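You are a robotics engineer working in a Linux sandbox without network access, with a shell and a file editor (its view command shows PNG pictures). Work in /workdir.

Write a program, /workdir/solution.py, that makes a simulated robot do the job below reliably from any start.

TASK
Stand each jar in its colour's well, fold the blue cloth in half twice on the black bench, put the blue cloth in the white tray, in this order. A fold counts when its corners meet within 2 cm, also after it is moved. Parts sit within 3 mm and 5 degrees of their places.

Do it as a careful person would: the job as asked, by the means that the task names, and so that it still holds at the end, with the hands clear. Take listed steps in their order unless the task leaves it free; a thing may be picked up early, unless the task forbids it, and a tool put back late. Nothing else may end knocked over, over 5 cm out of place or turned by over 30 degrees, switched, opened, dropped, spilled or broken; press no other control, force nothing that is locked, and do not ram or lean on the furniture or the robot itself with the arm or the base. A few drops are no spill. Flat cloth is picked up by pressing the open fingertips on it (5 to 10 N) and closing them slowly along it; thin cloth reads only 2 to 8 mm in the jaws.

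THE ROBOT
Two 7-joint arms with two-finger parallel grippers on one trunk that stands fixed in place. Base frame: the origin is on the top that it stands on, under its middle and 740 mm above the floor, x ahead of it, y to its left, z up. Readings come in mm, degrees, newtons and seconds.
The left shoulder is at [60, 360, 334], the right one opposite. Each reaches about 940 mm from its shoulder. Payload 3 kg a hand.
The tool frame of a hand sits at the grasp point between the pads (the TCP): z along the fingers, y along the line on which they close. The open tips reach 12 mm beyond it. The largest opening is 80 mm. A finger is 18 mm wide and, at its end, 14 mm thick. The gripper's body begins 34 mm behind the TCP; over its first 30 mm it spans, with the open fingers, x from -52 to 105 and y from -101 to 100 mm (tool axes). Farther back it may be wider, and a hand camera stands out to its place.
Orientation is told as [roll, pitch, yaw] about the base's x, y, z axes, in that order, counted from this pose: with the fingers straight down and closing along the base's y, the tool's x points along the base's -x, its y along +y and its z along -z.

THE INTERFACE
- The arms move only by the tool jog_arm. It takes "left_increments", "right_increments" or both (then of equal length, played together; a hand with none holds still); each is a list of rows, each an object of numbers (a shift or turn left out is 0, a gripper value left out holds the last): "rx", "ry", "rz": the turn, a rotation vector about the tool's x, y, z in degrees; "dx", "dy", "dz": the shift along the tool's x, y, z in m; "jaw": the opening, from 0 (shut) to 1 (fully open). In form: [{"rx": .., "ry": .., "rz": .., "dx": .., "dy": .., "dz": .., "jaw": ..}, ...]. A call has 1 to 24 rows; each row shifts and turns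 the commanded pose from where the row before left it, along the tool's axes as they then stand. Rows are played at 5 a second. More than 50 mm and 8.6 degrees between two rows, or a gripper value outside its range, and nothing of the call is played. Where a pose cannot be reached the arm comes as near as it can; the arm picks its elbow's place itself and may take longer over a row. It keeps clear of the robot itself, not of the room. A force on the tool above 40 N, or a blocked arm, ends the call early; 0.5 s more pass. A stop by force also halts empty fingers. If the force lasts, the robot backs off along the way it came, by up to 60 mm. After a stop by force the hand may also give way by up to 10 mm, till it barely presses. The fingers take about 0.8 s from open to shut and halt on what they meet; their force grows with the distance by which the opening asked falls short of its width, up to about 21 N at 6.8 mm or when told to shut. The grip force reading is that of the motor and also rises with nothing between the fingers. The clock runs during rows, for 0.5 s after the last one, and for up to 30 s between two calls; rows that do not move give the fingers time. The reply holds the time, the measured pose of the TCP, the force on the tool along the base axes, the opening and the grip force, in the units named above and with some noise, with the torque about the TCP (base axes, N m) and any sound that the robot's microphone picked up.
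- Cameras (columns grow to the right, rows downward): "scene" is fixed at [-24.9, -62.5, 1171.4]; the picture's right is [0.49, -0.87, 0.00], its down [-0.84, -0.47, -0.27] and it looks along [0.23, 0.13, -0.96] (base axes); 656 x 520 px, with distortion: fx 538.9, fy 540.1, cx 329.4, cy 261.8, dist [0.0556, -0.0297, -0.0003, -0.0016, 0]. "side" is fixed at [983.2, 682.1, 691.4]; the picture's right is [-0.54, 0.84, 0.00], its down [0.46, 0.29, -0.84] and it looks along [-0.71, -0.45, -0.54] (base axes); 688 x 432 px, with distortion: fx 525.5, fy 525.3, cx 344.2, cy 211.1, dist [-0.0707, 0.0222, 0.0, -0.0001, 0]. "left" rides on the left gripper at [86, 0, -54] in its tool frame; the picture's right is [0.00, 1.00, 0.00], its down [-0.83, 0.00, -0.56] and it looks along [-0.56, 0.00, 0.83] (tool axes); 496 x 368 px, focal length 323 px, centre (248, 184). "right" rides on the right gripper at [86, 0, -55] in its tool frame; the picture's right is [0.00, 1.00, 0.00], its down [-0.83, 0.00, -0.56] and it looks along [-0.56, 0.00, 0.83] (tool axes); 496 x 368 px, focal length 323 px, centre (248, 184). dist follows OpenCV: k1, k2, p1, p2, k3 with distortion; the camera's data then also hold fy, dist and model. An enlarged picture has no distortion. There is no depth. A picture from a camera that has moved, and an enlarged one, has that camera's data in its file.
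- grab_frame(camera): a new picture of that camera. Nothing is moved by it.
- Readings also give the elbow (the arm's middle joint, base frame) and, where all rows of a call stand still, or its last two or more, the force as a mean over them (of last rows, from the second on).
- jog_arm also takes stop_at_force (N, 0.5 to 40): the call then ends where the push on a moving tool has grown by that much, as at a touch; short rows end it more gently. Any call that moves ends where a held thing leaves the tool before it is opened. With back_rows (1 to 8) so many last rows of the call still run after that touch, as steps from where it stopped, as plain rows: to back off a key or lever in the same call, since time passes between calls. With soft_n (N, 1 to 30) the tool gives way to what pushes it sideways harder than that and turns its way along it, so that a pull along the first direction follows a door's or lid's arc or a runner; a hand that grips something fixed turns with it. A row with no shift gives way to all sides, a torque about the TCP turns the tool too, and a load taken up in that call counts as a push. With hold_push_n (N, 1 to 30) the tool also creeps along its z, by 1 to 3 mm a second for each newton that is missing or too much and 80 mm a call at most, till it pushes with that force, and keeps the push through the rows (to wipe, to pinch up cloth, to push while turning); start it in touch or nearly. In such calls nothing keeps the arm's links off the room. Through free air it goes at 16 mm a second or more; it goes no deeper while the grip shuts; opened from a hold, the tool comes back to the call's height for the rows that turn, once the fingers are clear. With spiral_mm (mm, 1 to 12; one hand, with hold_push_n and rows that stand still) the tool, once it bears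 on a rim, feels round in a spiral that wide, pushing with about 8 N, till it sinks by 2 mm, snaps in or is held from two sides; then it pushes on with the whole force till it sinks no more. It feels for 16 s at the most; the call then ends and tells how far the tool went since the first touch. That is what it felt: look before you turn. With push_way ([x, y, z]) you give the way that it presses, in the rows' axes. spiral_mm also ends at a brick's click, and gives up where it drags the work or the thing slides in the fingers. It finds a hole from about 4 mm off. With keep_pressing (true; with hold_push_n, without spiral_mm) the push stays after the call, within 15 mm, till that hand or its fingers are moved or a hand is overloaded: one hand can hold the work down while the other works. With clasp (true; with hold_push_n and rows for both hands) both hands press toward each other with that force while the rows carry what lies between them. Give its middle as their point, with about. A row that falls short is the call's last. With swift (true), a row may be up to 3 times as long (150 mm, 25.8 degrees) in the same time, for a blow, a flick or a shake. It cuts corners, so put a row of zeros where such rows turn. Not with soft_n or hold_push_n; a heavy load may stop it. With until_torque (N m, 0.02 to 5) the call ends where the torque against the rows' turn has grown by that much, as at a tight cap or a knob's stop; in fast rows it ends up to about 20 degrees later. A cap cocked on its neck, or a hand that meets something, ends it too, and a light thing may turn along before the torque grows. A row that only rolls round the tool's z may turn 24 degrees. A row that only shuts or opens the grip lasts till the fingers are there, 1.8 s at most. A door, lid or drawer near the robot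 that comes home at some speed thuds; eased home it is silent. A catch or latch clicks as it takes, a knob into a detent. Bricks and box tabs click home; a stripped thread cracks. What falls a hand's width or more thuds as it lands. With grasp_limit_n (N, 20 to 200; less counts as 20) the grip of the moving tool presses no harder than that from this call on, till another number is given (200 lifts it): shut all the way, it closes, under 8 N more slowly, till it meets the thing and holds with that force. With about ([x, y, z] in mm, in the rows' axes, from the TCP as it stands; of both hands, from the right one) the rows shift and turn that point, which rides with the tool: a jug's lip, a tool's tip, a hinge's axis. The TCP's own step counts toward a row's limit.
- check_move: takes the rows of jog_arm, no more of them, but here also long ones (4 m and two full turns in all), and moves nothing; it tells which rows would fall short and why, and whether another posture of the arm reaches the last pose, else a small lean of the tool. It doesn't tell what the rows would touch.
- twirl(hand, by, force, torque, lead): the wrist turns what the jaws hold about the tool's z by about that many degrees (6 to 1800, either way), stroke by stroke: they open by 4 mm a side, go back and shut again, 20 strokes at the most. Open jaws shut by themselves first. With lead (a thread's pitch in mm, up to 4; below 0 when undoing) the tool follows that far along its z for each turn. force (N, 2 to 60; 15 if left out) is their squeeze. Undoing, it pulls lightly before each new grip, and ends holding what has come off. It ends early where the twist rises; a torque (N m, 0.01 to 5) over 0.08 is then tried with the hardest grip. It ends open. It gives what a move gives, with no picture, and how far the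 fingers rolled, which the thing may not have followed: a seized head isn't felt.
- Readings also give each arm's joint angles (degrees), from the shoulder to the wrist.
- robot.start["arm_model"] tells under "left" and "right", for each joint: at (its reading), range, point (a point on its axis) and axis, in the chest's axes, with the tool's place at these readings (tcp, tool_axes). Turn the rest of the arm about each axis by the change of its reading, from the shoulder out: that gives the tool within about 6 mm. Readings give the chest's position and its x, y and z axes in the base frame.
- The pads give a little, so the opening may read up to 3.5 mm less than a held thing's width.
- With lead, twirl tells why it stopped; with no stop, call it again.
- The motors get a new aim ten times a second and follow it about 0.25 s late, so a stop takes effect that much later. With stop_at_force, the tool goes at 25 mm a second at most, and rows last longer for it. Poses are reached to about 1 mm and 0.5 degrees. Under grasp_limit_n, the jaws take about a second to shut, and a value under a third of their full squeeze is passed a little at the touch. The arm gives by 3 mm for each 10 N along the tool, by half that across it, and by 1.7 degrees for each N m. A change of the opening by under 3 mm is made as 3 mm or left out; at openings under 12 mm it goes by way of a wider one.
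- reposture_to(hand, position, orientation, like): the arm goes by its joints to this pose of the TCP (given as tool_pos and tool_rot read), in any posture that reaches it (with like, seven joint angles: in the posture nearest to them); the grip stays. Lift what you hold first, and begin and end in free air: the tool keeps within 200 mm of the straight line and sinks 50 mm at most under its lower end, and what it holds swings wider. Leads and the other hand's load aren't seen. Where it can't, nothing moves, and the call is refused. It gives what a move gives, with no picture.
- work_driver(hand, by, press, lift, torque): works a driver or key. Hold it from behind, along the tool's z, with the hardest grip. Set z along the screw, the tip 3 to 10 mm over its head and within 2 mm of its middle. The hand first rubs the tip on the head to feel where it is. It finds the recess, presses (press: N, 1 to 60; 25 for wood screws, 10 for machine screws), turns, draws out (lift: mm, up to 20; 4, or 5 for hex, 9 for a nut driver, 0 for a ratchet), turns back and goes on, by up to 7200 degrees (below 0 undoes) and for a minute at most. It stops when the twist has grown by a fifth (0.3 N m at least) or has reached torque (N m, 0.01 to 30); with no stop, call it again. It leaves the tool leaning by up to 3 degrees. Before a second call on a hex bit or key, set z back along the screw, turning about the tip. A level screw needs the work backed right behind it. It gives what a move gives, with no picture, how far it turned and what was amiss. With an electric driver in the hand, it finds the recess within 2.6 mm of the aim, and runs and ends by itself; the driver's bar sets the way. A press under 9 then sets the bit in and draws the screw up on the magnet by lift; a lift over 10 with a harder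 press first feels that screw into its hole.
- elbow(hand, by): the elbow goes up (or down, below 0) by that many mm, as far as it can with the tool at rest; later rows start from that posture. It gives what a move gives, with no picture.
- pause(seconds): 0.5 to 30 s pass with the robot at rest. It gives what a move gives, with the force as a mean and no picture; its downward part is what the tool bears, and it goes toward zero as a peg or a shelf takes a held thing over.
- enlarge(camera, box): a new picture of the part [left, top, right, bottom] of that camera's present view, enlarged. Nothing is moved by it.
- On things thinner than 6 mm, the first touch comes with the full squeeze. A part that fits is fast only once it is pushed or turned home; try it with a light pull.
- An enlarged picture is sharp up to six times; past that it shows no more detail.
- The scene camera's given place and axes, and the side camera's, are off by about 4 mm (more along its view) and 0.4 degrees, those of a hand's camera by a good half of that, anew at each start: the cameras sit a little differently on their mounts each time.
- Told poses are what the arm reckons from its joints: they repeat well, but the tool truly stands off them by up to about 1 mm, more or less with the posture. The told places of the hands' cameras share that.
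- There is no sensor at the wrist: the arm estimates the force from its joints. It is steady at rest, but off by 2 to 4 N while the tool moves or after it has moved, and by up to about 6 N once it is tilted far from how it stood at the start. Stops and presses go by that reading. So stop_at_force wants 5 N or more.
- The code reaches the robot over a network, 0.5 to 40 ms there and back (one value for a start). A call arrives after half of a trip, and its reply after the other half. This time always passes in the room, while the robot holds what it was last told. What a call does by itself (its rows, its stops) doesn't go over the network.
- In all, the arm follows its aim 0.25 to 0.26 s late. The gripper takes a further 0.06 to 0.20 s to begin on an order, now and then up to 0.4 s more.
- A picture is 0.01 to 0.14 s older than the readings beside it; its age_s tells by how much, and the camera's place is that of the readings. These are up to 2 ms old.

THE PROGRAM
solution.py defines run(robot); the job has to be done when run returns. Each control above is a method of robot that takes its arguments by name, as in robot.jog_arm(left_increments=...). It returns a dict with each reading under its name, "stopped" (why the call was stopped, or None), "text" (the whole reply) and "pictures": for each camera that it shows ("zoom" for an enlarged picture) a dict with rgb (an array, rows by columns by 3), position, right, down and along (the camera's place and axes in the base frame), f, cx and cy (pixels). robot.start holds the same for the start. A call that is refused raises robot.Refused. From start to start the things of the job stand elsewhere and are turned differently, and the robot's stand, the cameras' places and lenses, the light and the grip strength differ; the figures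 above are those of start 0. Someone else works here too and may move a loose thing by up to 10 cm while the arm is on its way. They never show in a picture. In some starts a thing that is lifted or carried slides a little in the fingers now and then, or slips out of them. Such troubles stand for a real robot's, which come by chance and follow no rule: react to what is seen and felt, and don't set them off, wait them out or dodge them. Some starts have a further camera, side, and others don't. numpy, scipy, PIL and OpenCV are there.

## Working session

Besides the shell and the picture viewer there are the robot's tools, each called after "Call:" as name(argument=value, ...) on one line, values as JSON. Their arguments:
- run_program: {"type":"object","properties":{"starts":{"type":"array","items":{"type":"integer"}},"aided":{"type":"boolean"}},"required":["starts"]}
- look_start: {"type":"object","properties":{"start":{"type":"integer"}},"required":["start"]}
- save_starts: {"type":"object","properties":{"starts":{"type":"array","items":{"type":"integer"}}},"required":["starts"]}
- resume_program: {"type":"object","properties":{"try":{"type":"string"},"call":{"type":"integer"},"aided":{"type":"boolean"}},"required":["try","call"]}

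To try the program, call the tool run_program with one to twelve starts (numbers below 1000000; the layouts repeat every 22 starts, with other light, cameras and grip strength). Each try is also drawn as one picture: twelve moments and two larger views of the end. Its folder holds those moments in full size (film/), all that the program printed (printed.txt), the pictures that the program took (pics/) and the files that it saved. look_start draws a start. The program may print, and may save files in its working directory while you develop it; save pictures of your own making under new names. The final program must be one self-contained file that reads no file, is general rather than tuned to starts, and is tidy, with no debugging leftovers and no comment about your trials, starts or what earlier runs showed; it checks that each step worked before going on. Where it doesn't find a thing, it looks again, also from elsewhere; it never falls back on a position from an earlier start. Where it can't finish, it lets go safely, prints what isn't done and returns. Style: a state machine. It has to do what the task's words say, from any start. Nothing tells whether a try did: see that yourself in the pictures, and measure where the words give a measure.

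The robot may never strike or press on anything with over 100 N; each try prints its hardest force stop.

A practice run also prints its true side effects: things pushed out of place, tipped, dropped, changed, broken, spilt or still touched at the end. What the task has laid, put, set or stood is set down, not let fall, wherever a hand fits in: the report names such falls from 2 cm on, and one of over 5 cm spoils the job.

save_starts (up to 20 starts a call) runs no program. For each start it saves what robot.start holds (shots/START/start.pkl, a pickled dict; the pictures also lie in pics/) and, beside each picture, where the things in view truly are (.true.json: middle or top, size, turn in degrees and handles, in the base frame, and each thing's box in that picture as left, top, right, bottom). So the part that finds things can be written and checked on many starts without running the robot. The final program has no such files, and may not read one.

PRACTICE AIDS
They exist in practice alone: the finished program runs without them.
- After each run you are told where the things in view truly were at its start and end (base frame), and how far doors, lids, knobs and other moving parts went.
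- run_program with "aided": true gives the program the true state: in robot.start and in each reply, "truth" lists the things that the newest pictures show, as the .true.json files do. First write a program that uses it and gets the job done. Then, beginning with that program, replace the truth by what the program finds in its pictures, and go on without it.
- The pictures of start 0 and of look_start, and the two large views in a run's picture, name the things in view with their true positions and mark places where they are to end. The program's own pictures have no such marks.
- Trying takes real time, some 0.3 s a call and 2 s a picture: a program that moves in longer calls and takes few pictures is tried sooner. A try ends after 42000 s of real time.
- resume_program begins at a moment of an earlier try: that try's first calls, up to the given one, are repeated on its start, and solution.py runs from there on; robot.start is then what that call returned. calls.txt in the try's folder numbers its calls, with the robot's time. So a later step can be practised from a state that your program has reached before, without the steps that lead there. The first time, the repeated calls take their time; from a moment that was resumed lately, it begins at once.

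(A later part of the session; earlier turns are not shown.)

```bash
cd /workdir; ls; ls dev src; wc -l src/* dev/kit.py dev/x5.py; cat dev/x5.py
```

```text
dev
pics
runs
shots
solution.py
src
start0
view
dev:
__pycache__
base.py
build.py
devlog.py
kit.py
l.sh
lib.py
mont.py
show.sh
t_cal.py
t_cal2.py
t_col.py
t_held.py
t_lid.py
t_lid2.py
tops.py
v.sh
x1.py
x2.py
x3.py
x4.py
x5.py

src:
10_head.py
20_view.py
30_arms.py
40_jars.py
50_cloth.py
90_run.py
  111 src/10_head.py
  233 src/20_view.py
  159 src/30_arms.py
  252 src/40_jars.py
  220 src/50_cloth.py
   16 src/90_run.py
   86 dev/kit.py
    9 dev/x5.py
 1086 total
def run(robot):
    A=Arms(robot); H=ClothHands(A); span=274; y=0
    A.move(way(pair(560,y,300,span),pair(560,y,200,span),pair(420,y,60,span),pair(288,y,45,span)),step=40)
    A.grip(50,*HANDS); H.look_down((420,y),450)
    oc=OC(); ys={'left':oc[2,1]-16,'right':oc[3,1]+16}
    A.go('left',at((480,300),250,attitude(-90)))
    scoop(A,ys); zoom(A,[530,0,0],'side',100)
    A.move(wy(tips(500,ys,130,30),tips(490,ys,310,0)),step=35); DEV.log([A.opening(h) for h in ys]); zoom(A,[490,0,150],'side',130)
    A.look('left'); A.look('right')
```

```bash
cd /workdir; cat dev/kit.py; cat src/10_head.py src/30_arms.py
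```

```text
def zoom(A,p,cam='side',half=110):
    if not hasattr(A,'lv'): A.lv={}
    if cam not in A.lv or cam in HANDS: A.lv[cam]=View(A.robot.grab_frame(camera=cam)['pictures'][cam])
    u=A.lv[cam].project(p)[0]
    r=A.robot.enlarge(camera=cam,box=[int(max(0,u[0]-half)),int(max(0,u[1]-half*.75)),int(u[0]+half),int(u[1]+half*.75)])
    r['pictures'][cam]=r['pictures']['zoom']; DEV.picture(A,cam,r)
def OC(): return np.array(DEV.truth['blue cloth']['own_corners'])[:,:2]
def line_of(pts):
    m=pts.mean(0); u=np.linalg.svd(pts-m,full_matrices=False)[2][0]
    return m,u*np.sign(u@(pts[-1]-pts[0]))
def refine(A,h,xy,a,b,way):
    sh=Shape(find_cloth(A.look(h)))
    c=min(sh.corners(140),key=lambda c:norm(c.xy-xy))
    (m1,u1),(m2,u2)=line_of(sh.stretch(c.index,way*70)[4:]),line_of(sh.stretch(c.index,-way*70)[4:])
    n1=np.array([-u1[1],u1[0]])*way; n2=-np.array([-u2[1],u2[0]])*way
    p=np.linalg.solve([n1,n2],[n1@m1+a,n2@m2+b])
    yaw=heading(u2)-90; yaw+=180*round((yaw_of(h,A.aim[h].R)-yaw)/180)
    return p,attitude(yaw)
def close(A,h,xy,R,w,z=12.3,least=0.8):
    A.go(h,at(xy,40,R),at(xy,z+10,R),opening=w)
    for again in range(4):
        A.go(h,at(xy,z,R),step=4)
        rows=[{'dx':0.0002*(-1)**k,'jaw':float(o)/80} for k,o in enumerate(list(np.arange(A.opening(h)-4,12,-4))+[0]*4)]
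        if not A.note(A.robot.jog_arm(**{h+'_increments':rows})) or A.opening(h)<12: break
    o=A.opening(h); A.play({h:[at(xy,36,R)]},opening=0,step=12)
    DEV.log('pinched',h,xy,w,o,A.opening(h))
    return A.opening(h)>least
def pinch(A,h,xy,R,way):
    for w,b in ((44,15),(52,21),(60,11)):
        A.go(h,at(A.aim[h].p,max(105,A.aim[h].p[2]),A.aim[h].R),at(xy,105,R),opening=w)
        xy,R=refine(A,h,xy,w/2+3,b,way)
        if close(A,h,xy,R,w): return True
        A.grip(w,h)
    raise Trouble('no pinch')
RP={'left':attitude(-90),'right':attitude(90)}
def pair(x,y,z,span,lean=0): return {h:eased(h,at((x,y+SIDE[h]*span/2),z,turned(RP[h],0,lean))) for h in HANDS}
def way(*ps): return {h:[p[h] for p in ps] for h in HANDS}
def up(A,z): return {h:at(A.aim[h].p,z,A.aim[h].R) for h in HANDS}
def held(A):
    if min(A.opening(h) for h in HANDS)<0.8: raise Trouble('lost')
def stretch(A,x,y,z,most):
    A.play(way(pair(x,y,z,most)),step=3,stop_at_force=5)
    span=norm(A.pose('left').p-A.pose('right').p); DEV.log('span',span); held(A); return span-4
def midpinch(A,h,xy,R,side,least=0.8,tries=((48,0),(56,6),(64,-4))):
    for w,b in tries:
        A.go(h,at(A.aim[h].p,max(70,A.aim[h].p[2]),A.aim[h].R),at(xy+b*side,70,R),opening=w)
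        ok=close(A,h,xy+b*side,R,w,least=least); A.look(h)
        if ok: return
        A.grip(w,h)
    raise Trouble('no pinch')
def sidepinch(A,h,k,half,tries=((50,21),(56,15),(44,26),(60,20))):
    for w,b in tries:
        A.look(h); oc=OC(); u=unit(oc[1]-oc[0]); n=np.array([-u[1],u[0]])
        xy=oc[k]+half*n-SIDE[h]*16*u; R=attitude(heading(u)-90-90*SIDE[h])
        A.go(h,at(A.aim[h].p,max(105,A.aim[h].p[2]),A.aim[h].R),at(xy,105,R),opening=w)
        sh=Shape(find_cloth(A.look(h))); pts=sh.points[np.linalg.norm(sh.points-xy-SIDE[h]*16*u,axis=1)<40]
        m,e=line_of(pts); e*=np.sign(e@n); inw=np.array([-e[1],e[0]])*SIDE[h]
        c=OC()[k]; xy=m+e*(half-(m-c)@e)+b*inw; R=attitude(heading(e)-180-90*SIDE[h])
        ok=close(A,h,xy,R,w); A.look(h)
        if ok: return
        A.grip(w,h)
    raise Trouble('no pinch')
def pairx(x,y,z,span,head=0,lean=0):
    r=Rotation.from_euler('z',head-90,degrees=True).as_matrix()
    return {h:eased(h,at(np.array([x,y])+SIDE[h]*span/2*towards(head),z,r@turned(RP[h],0,lean))) for h in HANDS}
EDGE=525.
def grasp_R(h,lean,toe=12):
    return turned(Rotation.from_euler('x',-SIDE[h]*toe,degrees=True).as_matrix()@RP[h],0,lean)
def tips(x,ys,z,lean,low=0):
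    """poses by the place of the fingertips; low: half the opening, to place the lower fingertip"""
    out={}
    for h,y in ys.items():
        R=grasp_R(h,lean); down=R[:,1]*-np.sign(R[2,1]) if low else 0
        out[h]=Pose(np.array([x[h] if isinstance(x,dict) else x,y,z])-TIP*R[:,2]-low*down,R)
    return out
def wy(*ps): return {h:[p[h] for p in ps] for h in ps[0]}
def scoop(A,ys,lean=62):
    A.move(wy({h:at(A.aim[h].p,max(105,A.aim[h].p[2]),A.aim[h].R) for h in ys},tips(560,ys,120,lean),tips(575,ys,-42,lean,40)),opening=80)
    for h in ys: A.look(h)
    A.move(wy(tips(EDGE+5,ys,-42,lean,40)),step=12)
    A.move(wy(tips(EDGE+5,ys,1,lean,40)),step=12)
    for h in ys: A.look(h)
    for w in (28,16,6):
        A.grip(2*w,*ys); A.move(wy(tips(EDGE+5,ys,1,lean,w)),step=12)
    A.grip(0,*ys); DEV.log('scooped',[A.opening(h) for h in ys])
    for h in ys: A.look(h)
"""Stand the jars in their wells, fold the blue cloth twice and put it in the tray.

Lengths are mm, angles degrees, and places are in the robot's base frame, whose z = 0 is the
bench top. The job is a state machine (class Job): every state does one step, checks it and
names the state that follows.
"""
import itertools
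import math
from collections import Counter, namedtuple

import cv2
import numpy as np
from scipy.optimize import least_squares
from scipy.spatial.transform import Rotation, Slerp

HANDS = ("left", "right")
OTHER = {"left": "right", "right": "left"}
SIDE = {"left": 1.0, "right": -1.0}
EASY_YAW = {"left": -80.0, "right": 80.0}    # the middle of each wrist's range over the bench

FULL_OPENING = 80.0
TIP = 12.0                                   # how far the fingertips reach beyond the TCP
CAMERA_PLACE = np.array([86.0, 0.0, -54.0])  # of a hand's camera, in tool axes
CAMERA_LEAN = 34.0                           # the tool's pitch at which it looks straight down
UP = np.array([0.0, 0.0, 1.0])

HUES = {"green": 123.0, "yellow": 49.0, "red": 2.0, "purple": 271.0, "blue": 214.0}
JAR_COLOURS = ("green", "yellow", "red", "purple")
JAR_HEIGHT, LID_HEIGHT, LID_RADIUS, FOOT_RADIUS = 44.0, 10.0, 17.0, 14.7
HOLDER_TOP, WELL_FLOOR, RING_RADIUS = 24.0, 6.0, 24.0
JAR_GRIP_Z, TRAVEL_Z = 38.0, 130.0
CLOTH_SIDE, CLOTH_THICKNESS = 300.0, 1.9
WORK_MIDDLE = np.array([350.0, 150.0])


class Trouble(Exception):
    """A step did not go as meant; the state machine lets go and starts that part afresh."""


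# ---------------------------------------------------------------- geometry

Pose = namedtuple("Pose", "p R")


def attitude(yaw=0.0, pitch=0.0, roll=0.0):
    """The tool's axes as columns; all zero is fingers down, closing along the base's y."""
    turn = Rotation.from_euler("xyz", [roll, pitch, yaw], degrees=True)
    return turn.as_matrix() @ np.diag([-1.0, 1.0, -1.0])


def at(xy, z, R):
    return Pose(np.array([xy[0], xy[1], z], float), R)


def turned(R, yaw=0.0, lean=0.0):
    """The tool's axes turned about the vertical, then leant so that the fingers point to -x."""
    return Rotation.from_euler("zy", [yaw, lean], degrees=True).as_matrix() @ R


def shifted(pose, by):
    return Pose(pose.p + by, pose.R)


def norm(v):
    return float(np.linalg.norm(v))


def unit(v):
    return np.asarray(v, float) / max(norm(v), 1e-9)


def heading(v):
    return math.degrees(math.atan2(v[1], v[0]))


def towards(angle):
    return np.array([math.cos(math.radians(angle)), math.sin(math.radians(angle))])


def wrapped(angle):
    return (angle + 180.0) % 360.0 - 180.0


def angle_between(R, S):
    return math.degrees(Rotation.from_matrix(R.T @ S).magnitude())


def area(outline):
    return cv2.contourArea(np.float32(outline))


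def gap_to_line(points, start, end):
    """How far each point is from the stretch between start and end."""
    share = np.clip((points - start) @ (end - start) / max(norm(end - start) ** 2, 1e-9), 0, 1)
    return np.linalg.norm(points - start - share[:, None] * (end - start), axis=1)


def looking_at(point, distance, yaw, pitch=CAMERA_LEAN):
    """The tool pose whose camera has the point in the middle of its picture."""
    R = attitude(yaw, pitch)
    lean = math.radians(CAMERA_LEAN)
    along = R @ np.array([-math.sin(lean), 0.0, math.cos(lean)])
    return Pose(np.asarray(point, float) - distance * along - R @ CAMERA_PLACE, R)


def circle(centre, radius, axis=UP, count=48):
    first = unit(np.cross(axis, [0.36, 0.48, 0.8]))
    angles = np.linspace(0, 2 * np.pi, count, endpoint=False)[:, None]
    return centre + radius * (np.cos(angles) * first + np.sin(angles) * np.cross(axis, first))


# ---------------------------------------------------------------- moving

def increment(start, end):
    shift = start.R.T @ (end.p - start.p) / 1000.0
    turn = Rotation.from_matrix(start.R.T @ end.R).as_rotvec(degrees=True)
    return dict(zip(("dx", "dy", "dz", "rx", "ry", "rz"), map(float, (*shift, *turn))))


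def yaw_of(hand, R):
    """The tool's yaw, counted within the range that this hand's wrist turns through."""
    return wrapped(heading(R[:, 1]) - 90 - EASY_YAW[hand]) + EASY_YAW[hand]


def between(hand, start, end, count):
    """Evenly spaced poses up to `end`, turning the way that keeps the wrist in its range."""
    shares = np.arange(1, count + 1) / count
    first, last = yaw_of(hand, start.R), yaw_of(hand, end.R)
    leans = Slerp([0, 1], Rotation.from_matrix([turned(start.R, -first), turned(end.R, -last)]))
    return [Pose(start.p + share * (end.p - start.p), turned(lean, first + share * (last - first)))
            for share, lean in zip(shares, leans(shares).as_matrix())]


def rows_needed(hand, start, end, step):
    poses = [start] + between(hand, start, end, 8)
    turn = 8 * max(angle_between(a.R, b.R) for a, b in zip(poses, poses[1:]))
    return max(1, math.ceil(max(norm(end.p - start.p) / step, turn / 8.4) - 1e-6))


def wrist_room(hand, pose):
    """How far the wrist is outside the zone about the arm's foot in which the arm would fold
    up and swing its elbow back towards the wall."""
    fingers = pose.R[:, 2]
    flange = pose.p - 207 * fingers - [60, 360 * SIDE[hand], 0]
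    out = unit(flange * [1, 1, 0])
    wrist = flange - 88 * unit(out - (out @ fingers) * fingers)
    return wrist @ out - np.interp(wrist[2], (230, 334, 450, 560), (185, 215, 230, 265))


def eased(hand, pose):
    """The pose, with the fingers leant towards the arm's foot as far as the wrist needs."""
    axis = np.cross(UP, unit((pose.p - [60, 360 * SIDE[hand], 0]) * [1, 1, 0]))
    for lean in range(0, 61, 3):
        leant = Pose(pose.p, Rotation.from_rotvec(lean * axis, degrees=True).as_matrix() @ pose.R)
        if wrist_room(hand, leant) >= 0:
            break
    return leant


class Arms:
    """Both arms and their cameras, driven by poses in the base frame."""

    def __init__(self, robot):
        self.robot = robot
        self.readings = dict(robot.start)
        self.aim = {hand: self.pose(hand) for hand in HANDS}
        self.fix = {}

    def pose(self, hand):
        roll, pitch, yaw = self.readings[hand + "_tool_rot"]
        return Pose(np.array(self.readings[hand + "_tool_pos"], float), attitude(yaw, pitch, roll))

    def opening(self, hand):
        return self.readings[hand + "_opening"]

    def push(self, hand):
        return self.readings[hand + "_wrist_force"][2]

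    def note(self, reply):
        """Keeps a reply's readings; an aim that was not reached gives way to the true pose,
        unless the hand is just held back by what it presses on."""
        self.readings.update(reply)
        for hand in HANDS:
            pose, aim = self.pose(hand), self.aim[hand]
            give = 0.0 if reply["stopped"] else 0.4 * max(self.push(hand) - 1.5, 0.0)
            if norm(pose.p - aim.p) > 1.5 + give or angle_between(pose.R, aim.R) > 0.8 + give / 3:
                self.aim[hand] = pose
        DEV.reply(self, reply)  # DEV
        return reply["stopped"]

    def look(self, camera):
        reply = self.robot.grab_frame(camera=camera)
        DEV.picture(self, camera, reply)  # DEV
        return View(reply["pictures"][camera], self.fix.get(camera, np.zeros(6)))

    def can_reach(self, ways):
        """Whether each hand in {hand: [poses]} can follow its way from where it is."""
        if any(wrist_room(hand, pose) < -5 for hand, way in ways.items() for pose in way):
            return False
        rows = {}
        for hand, way in ways.items():
            track = [self.aim[hand]]
            for pose in way:
                track += between(hand, track[-1], pose, 2)
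            rows[hand + "_increments"] = [increment(a, b) for a, b in zip(track, track[1:])]
        reply = self.robot.check_move(**rows)
        DEV.log("   check", reply["text"][:150]) if "short" in reply["text"] else None  # DEV
        return not any("fall short" in key for key in reply)

    def play(self, ways, step=48.0, opening=None, **options):
        """Takes the hands together through their poses, at most `step` mm a row.
        Returns why the robot stopped early, or None."""
        tracks = {hand: [self.aim[hand]] for hand in ways}
        for leg in zip(*ways.values()):
            ends = dict(zip(ways, leg))
            count = max(rows_needed(hand, tracks[hand][-1], end, step) for hand, end in ends.items())
            for hand, end in ends.items():
                tracks[hand] += between(hand, tracks[hand][-1], end, count)
        rows = {hand: [increment(a, b) for a, b in zip(track, track[1:])]
                for hand, track in tracks.items()}
        if opening is not None:
            for hand in rows:
                wanted = opening[hand] if isinstance(opening, dict) else opening
                rows[hand][0]["jaw"] = wanted / FULL_OPENING
        total = len(next(iter(rows.values())))
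        for first in range(0, total, 24):
            last = min(first + 24, total)
            for hand in rows:
                self.aim[hand] = tracks[hand][last]
            call = {hand + "_increments": rows[hand][first:last] for hand in rows}
            stopped = self.note(self.robot.jog_arm(**call, **options))
            if stopped:
                return stopped
            if any(norm(self.pose(hand).p - tracks[hand][last].p) > 8 for hand in rows):
                return "fell short"
        return None

    def move(self, ways, **options):
        stopped = self.play(ways, **options)
        if stopped:
            raise Trouble("a move ended early: %s" % stopped)

    def go(self, hand, *poses, **options):
        self.move({hand: list(poses)}, **options)

    def feel(self, hand, pose, force, step=5.0):
        """Moves gently towards the pose; tells whether something was met on the way."""
        return bool(self.play({hand: [pose]}, step=step, stop_at_force=force))

    def rise(self, z, *hands):
        """Takes these hands straight up, as far as they are below that height."""
        low = [hand for hand in hands if self.aim[hand].p[2] < z - 1]
        if low:
            self.move({hand: [at(self.aim[hand].p, z, self.aim[hand].R)] for hand in low})

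    def grip(self, opening, *hands):
        rows = {hand + "_increments": [{"jaw": opening / FULL_OPENING}] for hand in hands}
        self.note(self.robot.jog_arm(**rows))

    def press_and_close(self, openings, force=7):
        """Presses the fingertips down and closes them slowly from these {hand: opening}."""
        rows = {hand + "_increments": [{"dz": 0.0002}] * 6
                + [{"dz": 0.00002, "jaw": float(o) / FULL_OPENING} for o in np.linspace(opening, 13, 10)[1:]]
                + [{"jaw": 0.0}, {}] for hand, opening in openings.items()}
        self.note(self.robot.jog_arm(**rows, hold_push_n=force))

    def wait(self, seconds):
        self.note(self.robot.pause(seconds=seconds))
```

Call:
resume_program(try="018_start0", call=171, aided=true)

```text
start 0: the program crashed; ended at 267 s after 3 calls; force stops 0; side effects: none; picture: runs/022_start0/film.png
truly, at the start (base frame, mm): rough paste jar middle [458.0, -19.0, 22.0], turned 77.0 degrees; coarse paste jar middle [306.0, 77.0, 22.0], turned -15.0 degrees; medium paste jar middle [220.0, -320.0, 22.0], turned -169.0 degrees; fine paste jar middle [330.0, -69.0, 22.0], turned 76.0 degrees; blue cloth middle [294.0, 280.0, 19.0], its own corners [[286.0, 163.0, 1.0], [239.0, 288.0, 1.0], [284.0, 389.0, 1.0], [322.0, 305.0, 61.0]], 26% lying open; black bench top [150.0, 200.0, 0.0], turned 90.0 degrees; tray top [339.0, 538.0, 4.0], turned 101.0 degrees; white tray middle [339.0, 538.0, 15.0], turned 101.0 degrees; paste holder middle [200.0, -120.0, 12.0], turned 90.0 degrees
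truly, at the end (base frame, mm): rough paste jar middle [195.0, -210.0, 28.0], turned 62.0 degrees; coarse paste jar middle [196.0, -150.0, 28.0], turned -30.0 degrees; medium paste jar middle [196.0, -90.0, 28.0], turned -154.0 degrees; fine paste jar middle [196.0, -30.0, 28.0], turned 64.0 degrees; blue cloth middle [400.0, -3.0, 0.0], its own corners [[302.0, -158.0, 3.0], [314.0, 152.0, 3.0], [544.0, 149.0, -14.0], [545.0, -163.0, -6.0]], 87% lying open; tray top [339.0, 538.0, 4.0], turned 101.0 degrees; paste holder middle [200.0, -120.0, 12.0], turned 90.0 degrees; white tray middle [339.0, 538.0, 15.0], turned 101.0 degrees
Traceback (most recent call last):
  File "solution.py", line 1087, in run
    A.grip(50,*HANDS); H.look_down((420,y),450)
                       ~~~~~~~~~~~^^^^^^^^^^^^^
  File "solution.py", line 794, in look_down
    self.arms.move({"left": self.way_up("left") + [eased("left", pose)],
    ~~~~~~~~~~~~~~^^^^^^^^^^^^^^^^^^^^^^^^^^^^^^^^^^^^^^^^^^^^^^^^^^^^^^
  File "solution.py", line 476, in move
    raise Trouble("a move ended early: %s" % stopped)
<run_path>.Trouble: a move ended early: fell short
```

```bash
cd /workdir; cat src/20_view.py src/50_cloth.py src/90_run.py dev/devlog.py dev/l.sh dev/v.sh dev/build.py
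```

```text
# ---------------------------------------------------------------- pictures

class View:
    """One picture with its camera; `fix` corrects the camera's told place and axes."""

    def __init__(self, picture, fix=np.zeros(6)):
        self.picture = picture
        self.rgb = picture["rgb"]
        self.size = np.array(self.rgb.shape[1::-1])
        self.focal = np.array([picture["f"], picture.get("fy", picture["f"])])
        self.middle = np.array([picture["cx"], picture["cy"]]) - 0.5
        self.dist = np.asarray(picture.get("dist", np.zeros(5)), float)
        axes = np.column_stack([picture["right"], picture["down"], picture["along"]])
        self.place = np.asarray(picture["position"], float) + axes @ fix[:3]
        self.axes = axes @ Rotation.from_rotvec(fix[3:], degrees=True).as_matrix()
        self._hsv = None

    def project(self, points):
        local = (np.atleast_2d(points) - self.place) @ self.axes
        flat = local[:, :2] / np.maximum(local[:, 2:], 1e-3)
        if self.dist.any():
            rays = np.column_stack([flat, np.ones(len(flat))])
            flat = cv2.projectPoints(rays, np.zeros(3), np.zeros(3), np.eye(3), self.dist)[0][:, 0]
        return self.middle + self.focal * flat

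    def rays(self, pixels):
        flat = (np.atleast_2d(pixels).astype(float) - self.middle) / self.focal
        if self.dist.any():
            flat = cv2.undistortPoints(flat[:, None], np.eye(3), self.dist)[:, 0]
        return np.column_stack([flat, np.ones(len(flat))]) @ self.axes.T

    def on_level(self, pixels, z):
        """Where the rays through these pixels meet the level plane at height z."""
        rays = self.rays(pixels)
        return self.place + rays * ((z - self.place[2]) / np.minimum(rays[:, 2], -1e-3))[:, None]

    def shows(self, pixels, margin=1.0):
        return np.all((pixels >= margin) & (pixels <= self.size - 1 - margin), axis=-1)

    @property
    def hsv(self):
        """Hue, saturation and value after the colour cast is taken out."""
        if self._hsv is None:
            rgb = cv2.GaussianBlur(self.rgb.astype(np.float32), (0, 0), 0.6)
            pixels = rgb[::3, ::3].reshape(-1, 3)
            high, low = pixels.max(1), pixels.min(1)
            grey = pixels[(high - low < 0.35 * high) & (high > 30) & (high < 235)]
            cast = np.median(grey / grey.mean(1, keepdims=True), 0) if len(grey) > 50 else 1.0
            self._hsv = cv2.cvtColor((rgb / cast / 255).astype(np.float32), cv2.COLOR_RGB2HSV)
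        return self._hsv

    def mask(self, colour):
        hue, saturation, value = np.moveaxis(self.hsv, 2, 0)
        near = np.abs(wrapped(hue - HUES[colour])) < 22
        if colour == "blue":
            return near & (saturation > 0.3) & (saturation * value > 0.05)
        return near & (saturation > 0.22) & (saturation * value > 0.09)

    def outlines(self, colour, least=12):
        mask = cv2.morphologyEx(self.mask(colour).astype(np.uint8), cv2.MORPH_CLOSE, np.ones((3, 3)))
        found, _ = cv2.findContours(mask, cv2.RETR_EXTERNAL, cv2.CHAIN_APPROX_NONE)
        return [c[:, 0].astype(float) for c in found if len(c) >= least]

    def value_at(self, points):
        pixels = self.project(points)
        pixels = np.rint(pixels[self.shows(pixels)]).astype(int)
        return self.hsv[pixels[:, 1], pixels[:, 0]]


FAN = np.array([towards(a) for a in range(0, 360, 10)])


def fit_outline(view, outline, model, guess, extra=lambda q: ()):
    """Fits a convex shape, model(parameters) -> points, to an outline by its extent in all
    directions; extra(parameters) gives further errors to keep small. Returns the parameters
    and the misfit in mm that most directions stay within."""
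    reach = outline @ FAN.T
    free = view.shows(outline[reach.argmax(0)])
    if free.sum() < len(FAN) / 2:
        return np.asarray(guess, float), math.inf
    seen = reach.max(0)[free]
    scale = norm(model(guess).mean(0) - view.place) / view.focal[0]

    def misfit(q):
        bleed = 0.6 + 1.4 * math.tanh(q[-1])  # of the colour past the true edge, in pixels
        gaps = (view.project(model(q[:-1])) @ FAN[free].T).max(0) + bleed - seen
        return np.concatenate([gaps * scale, extra(q[:-1]), [0.3 * q[-1]]])

    fit = least_squares(misfit, [*guess, 0.0], loss="cauchy", f_scale=0.5 + 0.5 * scale, max_nfev=30)
    return fit.x[:-1], float(np.percentile(np.abs(fit.fun[:len(seen)]), 75)) / max(1.0, scale)


def best_fit(view, colour, height, model, tolerance):
    """The place of the patch of that colour that fits model(xy) best, or None."""
    best = None
    for outline in view.outlines(colour):
        xy, misfit = fit_outline(view, outline, model, view.on_level(outline, height).mean(0)[:2])
        if misfit < tolerance:
            best, tolerance = xy, misfit
    return best


def lid_points(top, axis=UP):
    return np.vstack([circle(top, LID_RADIUS - 0.6, axis), circle(top - axis, LID_RADIUS, axis),
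                      circle(top - LID_HEIGHT * axis, LID_RADIUS, axis)])


def find_ring(view, colour):
    """The middle of that colour's well, or None."""
    return best_fit(view, colour, HOLDER_TOP, lambda xy: circle([*xy, HOLDER_TOP], RING_RADIUS), 0.7)


def find_lid(view, colour, top=JAR_HEIGHT):
    """The axis of that colour's jar if it stands upright with its top at that height."""
    return best_fit(view, colour, top, lambda xy: lid_points(np.array([*xy, top])), 1.2)


def find_seated_jar(view, colour):
    """The middle of that colour's well if that colour's lid stands over it, else None."""
    def lid(xy):
        return lid_points(np.array([*xy, WELL_FLOOR + JAR_HEIGHT]))

    xy = best_fit(view, colour, HOLDER_TOP,
                  lambda xy: np.vstack([lid(xy), circle([*xy, HOLDER_TOP], RING_RADIUS)]), 1.2)
    if xy is None:
        return None
    hole = view.value_at(np.vstack([circle([*xy, HOLDER_TOP], r) for r in (6, 12)]))[:, 2]
    ring = view.value_at(circle([*xy, HOLDER_TOP], RING_RADIUS - 2.5))[:, 2]
    return xy if len(hole) and np.percentile(hole, 25) > 0.5 * np.median(ring) else None


def foot_offset(view, pose, drop):
    """How far the foot of the jar in the fingers, `drop` below the TCP, stands off the TCP's
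    plumb line. It is told by the white body's end against the dark; None if none is seen."""
    near = unit(np.append((view.place - pose.p)[:2], 0.0))
    spans = np.arange(FOOT_RADIUS - 16, FOOT_RADIUS + 12, 0.1)
    edges = []
    for aside in (-3.0, 0.0, 3.0):
        line = pose.p - drop * UP + aside * np.cross(UP, near) + spans[:, None] * near
        _, saturation, value = view.value_at(line).T
        white = value * (1 - saturation)
        dark = np.flatnonzero(white < 0.55 * np.median(white[:30]))
        if len(white) == len(spans) and len(dark) and dark[0] > 30:
            edges.append(spans[dark[0]] - math.sqrt(FOOT_RADIUS ** 2 - aside ** 2))
    return float(np.median(edges)) * near[:2] if len(edges) > 1 else None


def calibrated(pictures):
    """The correction of a hand's camera that makes its views of the wells agree."""
    sightings = []
    for picture in pictures:
        view = View(picture)
        for colour in JAR_COLOURS:
            xy = find_ring(view, colour)
            if xy is not None and view.shows(view.project(circle([*xy, HOLDER_TOP], RING_RADIUS))).all():
                sightings.append((colour, picture, xy, view.project([*xy, HOLDER_TOP])))
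    colours = sorted({s[0] for s in sightings})
    if len(sightings) < len(colours) + 4:
        return None

    def misfit(q):
        wells = dict(zip(colours, q[6:].reshape(-1, 2)))
        gaps = [View(picture, q[:6]).on_level(pixel, HOLDER_TOP)[0, :2] - wells[colour]
                for colour, picture, _, pixel in sightings]
        return np.concatenate([np.ravel(gaps) / 0.3, q[:3] / (2.0, 2.0, 3.5), q[3:6] / 0.35])

    guess = [np.mean([s[2] for s in sightings if s[0] == c], 0) for c in colours]
    fit = least_squares(misfit, np.concatenate([np.zeros(6), *guess]))
    return fit.x[:6] if np.abs(fit.fun).max() < 6 else None


def find_cloth(view):
    """The outline of the largest blue thing, carried onto the bench top, or None."""
    outlines = [view.on_level(o, CLOTH_THICKNESS)[:, :2] for o in view.outlines("blue", 60)]
    outlines = [o for o in outlines if np.abs(o.mean(0) - WORK_MIDDLE).max() < 600]
    return max(outlines, key=area, default=None)


Corner = namedtuple("Corner", "index xy inward angle")


class Shape:
    """The cloth's outline on the bench, as evenly spaced points going anticlockwise."""
    SPACING = 2.0

    def __init__(self, outline):
        if cv2.contourArea(np.float32(outline), oriented=True) < 0:
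            outline = outline[::-1]
        smooth = sum(np.roll(outline, k, 0) for k in range(-2, 3)) / 5
        closed = np.vstack([smooth, smooth[:1]])
        run = np.append(0, np.cumsum(np.linalg.norm(np.diff(closed, axis=0), axis=1)))
        marks = np.arange(0, run[-1], self.SPACING)
        self.points = np.column_stack([np.interp(marks, run, c) for c in closed.T])
        self.area = area(self.points)
        middle, sides, self.turn = cv2.minAreaRect(np.float32(self.points))
        self.middle, self.sides = np.array(middle), np.array(sides)

    def stretch(self, index, length):
        """The points from that one on for that length; backwards if it is negative."""
        steps = np.arange(int(abs(length) / self.SPACING) + 1) * int(np.sign(length))
        return self.points[(index + steps) % len(self.points)]

    def corner_at(self, index):
        xy = self.points[index]
        ahead, back = (unit(self.stretch(index, way)[-8:].mean(0) - xy) for way in (44, -44))
        angle = (heading(back) - heading(ahead)) % 360
        return Corner(index, xy, towards(heading(ahead) + angle / 2), angle)

    def corners(self, widest=125):
        every = [self.corner_at(index) for index in range(len(self.points))]
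        angles = np.array([corner.angle for corner in every])
        sharpest = np.min([np.roll(angles, k) for k in range(-15, 16)], 0)
        return [c for c, least in zip(every, sharpest) if c.angle == least and c.angle < widest]

    def straight_run(self, corner, way, tolerance=5.0):
        """How far the outline runs straight from a corner, forwards (1) or backwards (-1)."""
        for length in range(30, 340, 6):
            points = self.stretch(corner.index, way * length)
            if gap_to_line(points, points[0], points[-1]).max() > tolerance + length / 60:
                break
        return length - 6

    def ends(self):
        """The two points of the outline that are farthest apart, as corners."""
        gaps = np.linalg.norm(self.points[:, None] - self.points, axis=2)
        return [self.corner_at(index) for index in np.unravel_index(gaps.argmax(), gaps.shape)]

    def bulge(self, first, second):
        """How far the outline from one corner on to the other strays from a straight line."""
        length = (second.index - first.index) % len(self.points) * self.SPACING
        return gap_to_line(self.stretch(first.index, length), first.xy, second.xy).max()


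# ---------------------------------------------------------------- the cloth

Pinch = namedtuple("Pinch", "xy across opening outward")  # across: heading of the closing line

LANE_X = 400.0
HOVER_Z, RELEASE_Z = 105.0, 18.0


def corner_pinch(corner):
    """A pinch that squeezes a corner's two edges together."""
    return Pinch(corner.xy + 27 * corner.inward, heading(corner.inward) + 90, 48.0, heading(-corner.inward))


def edge_pinch(xy, inward):
    """A pinch that pushes an edge up against a finger standing beside the cloth."""
    return Pinch(xy + 20 * inward, heading(inward), 64.0, heading(-inward))


class ClothHands:
    """What the hands do with the cloth: pinch it, lift it, lay it out and let it go."""

    def __init__(self, arms):
        self.arms = arms
        self.holding = []

    def park(self, hand):
        if norm(self.arms.aim[hand].p - PARKED[hand].p) > 20:
            self.arms.go(hand, *self.way_up(hand), PARKED[hand])

    def way_up(self, hand):
        now = self.arms.aim[hand]
        return [eased(hand, at(now.p, max(now.p[2], HOVER_Z), now.R))]

    def look_down(self, xy, distance=500.0):
        """The left camera's view straight down on that place, with the right hand out of it."""
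        pose = looking_at([*xy, 0.0], distance, 0)
        self.arms.move({"left": self.way_up("left") + [eased("left", pose)],
                        "right": self.way_up("right") + [PARKED["right"]]}, opening=FULL_OPENING)
        return self.arms.look("left")

    def approaches(self, pinches, turns):
        """The ways to come over these pinches, {hand: pinch}, easiest first. Each hand must be
        able to go on turning by turns[hand] with the cloth in it."""
        def yaws(hand):
            ease = lambda yaw: max(abs(yaw + turn - EASY_YAW[hand]) for turn in (0, turns[hand]))
            fitting = [(pinches[hand].across + 90) % 180 + half for half in (-360, -180, 0, 180)]
            return [(ease(yaw), yaw) for yaw in fitting if ease(yaw) < 165]

        for choice in sorted(itertools.product(*map(yaws, pinches)), key=lambda c: sum(e for e, _ in c)):
            ways = {}
            for (hand, pinch), (_, yaw) in zip(pinches.items(), choice):
                R = attitude(yaw)
                ways[hand] = self.way_up(hand) + [eased(hand, at(pinch.xy, HOVER_Z, R)), at(pinch.xy, 27, R)]
            yield ways

    def pinch(self, pinches, turns=None):
        """Presses the open fingertips on the cloth and closes them slowly along it.
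        Returns False, and moves nothing, if the places cannot be reached."""
        arms = self.arms
        for hand in set(HANDS) - set(pinches):
            self.park(hand)
        ways = next((w for w in self.approaches(pinches, turns or Counter()) if arms.can_reach(w)), None)
        if ways is None:
            return False
        opening = {hand: pinch.opening for hand, pinch in pinches.items()}
        arms.move(ways, opening=opening)
        self.holding = list(pinches)
        arms.press_and_close(opening)
        DEV.log("pinched", {h: (p.xy.round(), round(p.across), arms.opening(h)) for h, p in pinches.items()})  # DEV
        self.check_hold()
        return True

    def check_hold(self):
        if any(self.arms.opening(hand) < 0.8 for hand in self.holding):
            raise Trouble("the cloth is not in the fingers")

    def carry(self, ways, step=40.0):
        self.arms.move({hand: [eased(hand, pose) for pose in way] for hand, way in ways.items()}, step=step)
        self.check_hold()

    def let_go(self):
        if self.holding:
            self.arms.grip(40, *self.holding)
            self.arms.move({hand: self.way_up(hand) for hand in self.holding})
        self.holding = []


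class SpreadSteps:
    """The states that lay the crumpled cloth out flat."""

    def __init__(self, hands, holder_end):
        self.hands, self.arms = hands, hands.arms
        self.flat_y = holder_end + 20 + CLOTH_SIDE / 2
        self.middle = np.array([340.0, 200.0])
        self.shape = None
        self.rounds = 0

    def inspect(self):
        """Looks down on the cloth and chooses the move that opens it further."""
        view = self.hands.look_down(np.clip(self.middle, (340, -120), (420, 260)))
        outline = find_cloth(view)
        if outline is None:
            raise Trouble("the cloth is not in view")
        shape = self.shape = Shape(outline)
        self.middle = shape.middle
        DEV.log("shape", round(shape.area / 900), shape.middle.round(), shape.sides.round(), [(c.xy.round().tolist(), round(c.angle), shape.straight_run(c, -1), shape.straight_run(c, 1)) for c in shape.corners()])  # DEV
        self.rounds += 1
        if self.rounds > 7 or shape.area > 0.93 * CLOTH_SIDE ** 2:
            return None
        if self.whole_edges():
            return self.lift_by_edge
        first, second = shape.ends()
        if norm(first.xy - second.xy) > 365 and self.rounds > 2:
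            return self.lift_by_end_and_side
        return self.lift_by_end

    def whole_edges(self):
        """Pairs of corners with one of the cloth's edges between them, frontmost first."""
        corners = [c for c in self.shape.corners() if c.angle > 55]
        pairs = [(a, b) for a, b in itertools.permutations(corners, 2)
                 if 255 < norm(a.xy - b.xy) < 312 and self.shape.bulge(a, b) < 25]
        return sorted(pairs, key=lambda pair: -unit(pair[1].xy - pair[0].xy)[1])

    def neatness(self, corner):
        runs = [min(self.shape.straight_run(corner, way), 120) for way in (-1, 1)]
        return sum(runs) - 3 * abs(corner.angle - 90)

    def lift_by_end(self):
        """Lifts one end and draws the cloth out along the bench: its far end is then a corner."""
        ends = sorted(self.shape.ends(), key=self.neatness, reverse=True)
        if self.rounds == 1:
            ends.sort(key=lambda end: end.xy[1])
        for end, hand in itertools.product(ends, ("right", "left")):
            pinch = corner_pinch(end)
            way = 1.0 if end.inward[1] < 0 else -1.0
            turn = wrapped(90 * way - pinch.outward)
            if self.hands.pinch({hand: pinch}, {hand: turn}):
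                break
        else:
            raise Trouble("no end of the cloth can be reached")
        now = self.arms.aim[hand]
        R = turned(now.R, turn)
        self.hands.carry({hand: [at(now.p, 120, now.R), at((LANE_X, -200 * way), 450, R)]})
        self.arms.wait(0.6)
        self.hands.carry({hand: [at((LANE_X, 225 * way), RELEASE_Z + 6, R),
                                 at((LANE_X, 250 * way), RELEASE_Z, R)]}, step=35.0)
        self.hands.let_go()
        self.middle = np.array([LANE_X, 50 * way])
        return self.inspect

    def lift_by_end_and_side(self):
        """Holds one end and an edge near the other, so that a third corner hangs out alone."""
        shape = self.shape
        tail, head = sorted(shape.ends(), key=self.neatness, reverse=True)
        runs = {way: shape.straight_run(tail, way) for way in (-1, 1)}
        way = max(runs, key=runs.get)
        side = shape.stretch(tail.index, way * np.clip(runs[way] - 15, 60, 200))
        along = unit(side[-1] - side[-15])
        pinches = [corner_pinch(head), edge_pinch(side[-1], towards(heading(along) + 90 * way))]
        span = math.hypot(CLOTH_SIDE, CLOTH_SIDE - norm(side[-1] - side[0])) - 45
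        self.lift_with_both(pinches, span, (510.0, 0.0), 290.0)
        self.lay_towards_robot()
        return self.inspect

    def lift_by_edge(self):
        first, second = self.whole_edges()[0]
        pinches = [corner_pinch(first), corner_pinch(second)]
        if unit(second.xy - first.xy)[1] > 0:
            self.lift_with_both(pinches, CLOTH_SIDE - 38, (330.0, self.flat_y), 330.0)
            self.lay_away_from_robot()
        else:
            self.lift_with_both(pinches, CLOTH_SIDE - 38, (510.0, 0.0), 330.0)
            self.lay_towards_robot()
        return self.inspect

    def lift_with_both(self, pinches, span, xy, z):
        """Hangs the cloth, taut between both hands, across the robot's front at that place."""
        arms = self.arms
        right, left = sorted(pinches, key=lambda pinch: pinch.xy[1])
        turn = wrapped(90 - heading(left.xy - right.xy))
        if not self.hands.pinch({"left": left, "right": right}, dict.fromkeys(HANDS, turn)):
            raise Trouble("the cloth's corners cannot be reached")
        start = dict(arms.aim)
        width = min(norm(left.xy - right.xy), span)
        middle = (left.xy + right.xy) / 2

        def across(hand, share, height, width):
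            line = towards(90 - (1 - share) * turn) * SIDE[hand] * width / 2
            return at(middle + share * (np.array(xy) - middle) + line, height, turned(start[hand].R, share * turn))

        self.hands.carry({hand: [across(hand, 0.1, 110, width), across(hand, 0.5, (110 + z) / 2, width),
                                 across(hand, 1, z, width)] for hand in HANDS})
        stopped = arms.play({hand: [eased(hand, across(hand, 1, z, span + 10))] for hand in HANDS}, step=4.0, stop_at_force=5)
        DEV.log("stretched", round(width), round(span), round(norm(arms.pose("left").p - arms.pose("right").p)), stopped)  # DEV
        self.hands.check_hold()
        arms.look("left")  # DEV

    def lay_towards_robot(self):
        start = dict(self.arms.aim)
        self.hands.carry({hand: [at((285, now.p[1]), now.p[2] - 225, now.R), at((278, now.p[1]), RELEASE_Z + 6, now.R)]
                          for hand, now in start.items()}, step=35.0)
        self.hands.let_go()
        self.middle = np.array([390.0, 0.0])

    def lay_away_from_robot(self):
        start = dict(self.arms.aim)
        self.hands.carry({hand: [at((200, now.p[1]), now.p[2] - 15, turned(now.R, 0, 30))] for hand, now in start.items()}, step=30.0)
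        self.arms.wait(0.6)
        self.hands.carry({hand: [at((330, now.p[1]), 175, turned(now.R, 0, 30)), at((465, now.p[1]), 35, turned(now.R, 0, 10)),
                                 at((490, now.p[1]), RELEASE_Z, now.R)] for hand, now in start.items()}, step=30.0)
        self.hands.let_go()
        self.middle = np.array([360.0, self.flat_y])

    def recover(self):
        arms = self.arms
        if self.hands.holding:
            self.hands.let_go()
        return self.inspect


# ---------------------------------------------------------------- the state machine

def work(robot, part, state, steps):
    """Runs one part's states until one names no successor; tells whether that was reached."""
    for _ in range(steps):
        DEV.log("STATE", state.__name__)  # DEV
        try:
            state = state()
        except (Trouble, robot.Refused) as trouble:
            DEV.log("TROUBLE", trouble)  # DEV
            state = part.recover
        if state is None:
            return True
    return False


import pickle, time, numpy as np
class _Dev:
    def __init__(s):
        s.f=open('log.txt','w',buffering=1); s.n=0; s.t=time.time(); s.truth={}; s.pk=open('pics.pkl','wb')
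    def log(s,*a):
        with np.printoptions(precision=1,suppress=True,linewidth=200): print(*a,file=s.f)
    def reply(s,arms,r):
        t=time.time(); L=arms.readings
        for h in ('left','right'):
            q=np.radians(L[h+'_joint angles']); x=60+316*np.sin(q[1])*np.cos(q[0])
            if x<-120 or q[3]>np.radians(172): s.log('WARN posture',h,round(x),L[h+'_joint angles'],L[h+'_tool_pos'])
        s.log('  t%.1f (%.0fs)'%(L['clock'],t-s.t),*[f"{h[0].upper()} {np.round(L[h+'_tool_pos']).astype(int).tolist()}{np.round(L[h+'_tool_rot']).astype(int).tolist()} F{np.round(L[h+'_wrist_force']).astype(int).tolist()} o{L[h+'_opening']} q{np.round(L[h+'_joint angles']).astype(int).tolist()}".replace(', ',',') for h in ('left','right')],r['stopped'] or '', *[f'{k}={r[k]}' for k in r if 'sound' in k or 'short' in k or 'heard' in k]); s.t=t
    def picture(s,arms,cam,r):
        for t in r.get('truth',[]): s.truth[t['name']]=t
        pickle.dump(dict(cam=cam,pic=r['pictures'][cam],fix=arms.fix.get(cam,np.zeros(6)),truth=r.get('truth'),read={k:v for k,v in arms.readings.items() if k.startswith(('left_','right_','clock'))}),s.pk); s.pk.flush()
        c=[t for t in r.get('truth',[]) if 'cloth' in t['name']]
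        new=c and c[0]['own_corners']!=getattr(s,'oc',0); s.oc=c[0]['own_corners'] if c else 0
        s.log('  pic',s.n,cam,*([np.array(c[0]['own_corners']).astype(int).tolist(),c[0]['top_z'],c[0]['lies_open']] if new else [])); s.n+=1
DEV=_Dev()
#!/bin/bash
grep -v '^  pic [0-9]* [a-z]*$' /workdir/runs/$1*/log.txt | sed 's/ q\[[^]]*\]//g; s/array(//g; s/np.float64(//g; s/\.0\b//g; s/, /,/g; s/stopped in row/STOP/; s/the force on the tool//' | cut -c1-${2:-150}
#!/bin/bash
# v.sh RUNDIR COLS W [first] [last]
cd /workdir; python3 - "$@" <<'PY'
import sys; sys.path.insert(0,'dev')
import cv2
from lib import *; from mont import mont
a=sys.argv[1:]
P=list(enumerate(pics(glob.glob('runs/'+a[0]+'*')[0])))
if len(a)>3: P=[P[int(k)] for k in a[3].split(',')] if ',' in a[3] else P[int(a[3]):int(a[4]) if len(a)>4 else None]
ims=[]
for k,p in P:
    i=p['pic']['rgb'][...,::-1].copy(); cv2.putText(i,f"{k} {p['cam']}",(4,20),0,0.7,(0,255,255),2); ims.append(i)
mont(ims,'view/m.png',int(a[1]),int(a[2]))
PY
import sys,glob,re
final='final' in sys.argv
extra=[a for a in sys.argv[1:] if a.endswith('.py')]
txt=''.join(open(f).read() for f in sorted(glob.glob('/workdir/src/*.py')))
if final:
    txt=''.join(l for l in txt.splitlines(True) if not l.rstrip().endswith('# DEV'))
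else:
    txt=txt.replace('HANDS = (','import sys; sys.path.insert(0,"/workdir/dev")\nfrom devlog import DEV\nHANDS = (',1)
    for e in extra: txt+='\n\n'+open(e).read()
open('/workdir/solution.py','w').write(txt.rstrip()+'\n')
compile(txt,'solution.py','exec')
```

```bash
cd /workdir; dev/l.sh 022 200; sed -n 1,40p src/40_jars.py; tail -5 runs/022_start0/calls.txt | cut -c1-250
```

```text
  t264.4 (240s) L [288,138,45][0,0,-90] F[1,1,0] o2 R [287,-136,45][0,0,90] F[0,0,0] o2.2 
  t265.8 (12s) L [287,138,45][0,0,-90] F[0,1,1] o50 R [287,-136,45][0,0,90] F[0,1,0] o50.4 
  t267.1 (5s) L [287,137,75][0,0,-90] F[-2,1,0] o79.9 R [288,-136,67][0,0,90] F[1,0,0] o79.9 
# ---------------------------------------------------------------- the jars

PARKED = {hand: at((490, 600 * SIDE[hand]), 400, attitude()) for hand in HANDS}
SURVEYS = [{"left": at((x, left), z, attitude(0, CAMERA_LEAN)),
            "right": at((x, right), z, attitude(0, CAMERA_LEAN))}
           for x, left, right, z in ((440, 420, -110, 360), (510, 200, -260, 300),
                                     (380, 540, 60, 400), (400, 260, -200, 440))]


class JarSteps:
    """The states that stand the jars in their wells. The left hand does it; the right one
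    only brings a jar nearer that the left cannot reach."""

    def __init__(self, arms):
        self.arms = arms
        self.wells, self.jars = {}, {}
        self.put, self.seated = set(), set()
        self.heap = None
        self.colour = self.hand = self.well_attitude = None
        self.surveys = 0

    def note_wells(self, view):
        for colour in set(JAR_COLOURS) - self.seated:
            ring = find_ring(view, colour)
            if ring is not None:
                self.wells[colour] = ring

    def note_jars(self, view):
        """Notes of each jar in view whether it is in its well, or else where it stands."""
        for colour in JAR_COLOURS:
            well = find_seated_jar(view, colour)
            if well is not None and colour in self.put:
                self.wells[colour] = well
                self.seated.add(colour)
                self.jars.pop(colour, None)
            elif (lid := find_lid(view, colour)) is not None:
                self.seated.discard(colour)
                self.jars[colour] = lid

    def obstacles(self):
170 259.8 s jog_arm
171 260.9 s jog_arm
172 264.4 s jog_arm
173 265.8 s jog_arm
174 267.1 s jog_arm
```

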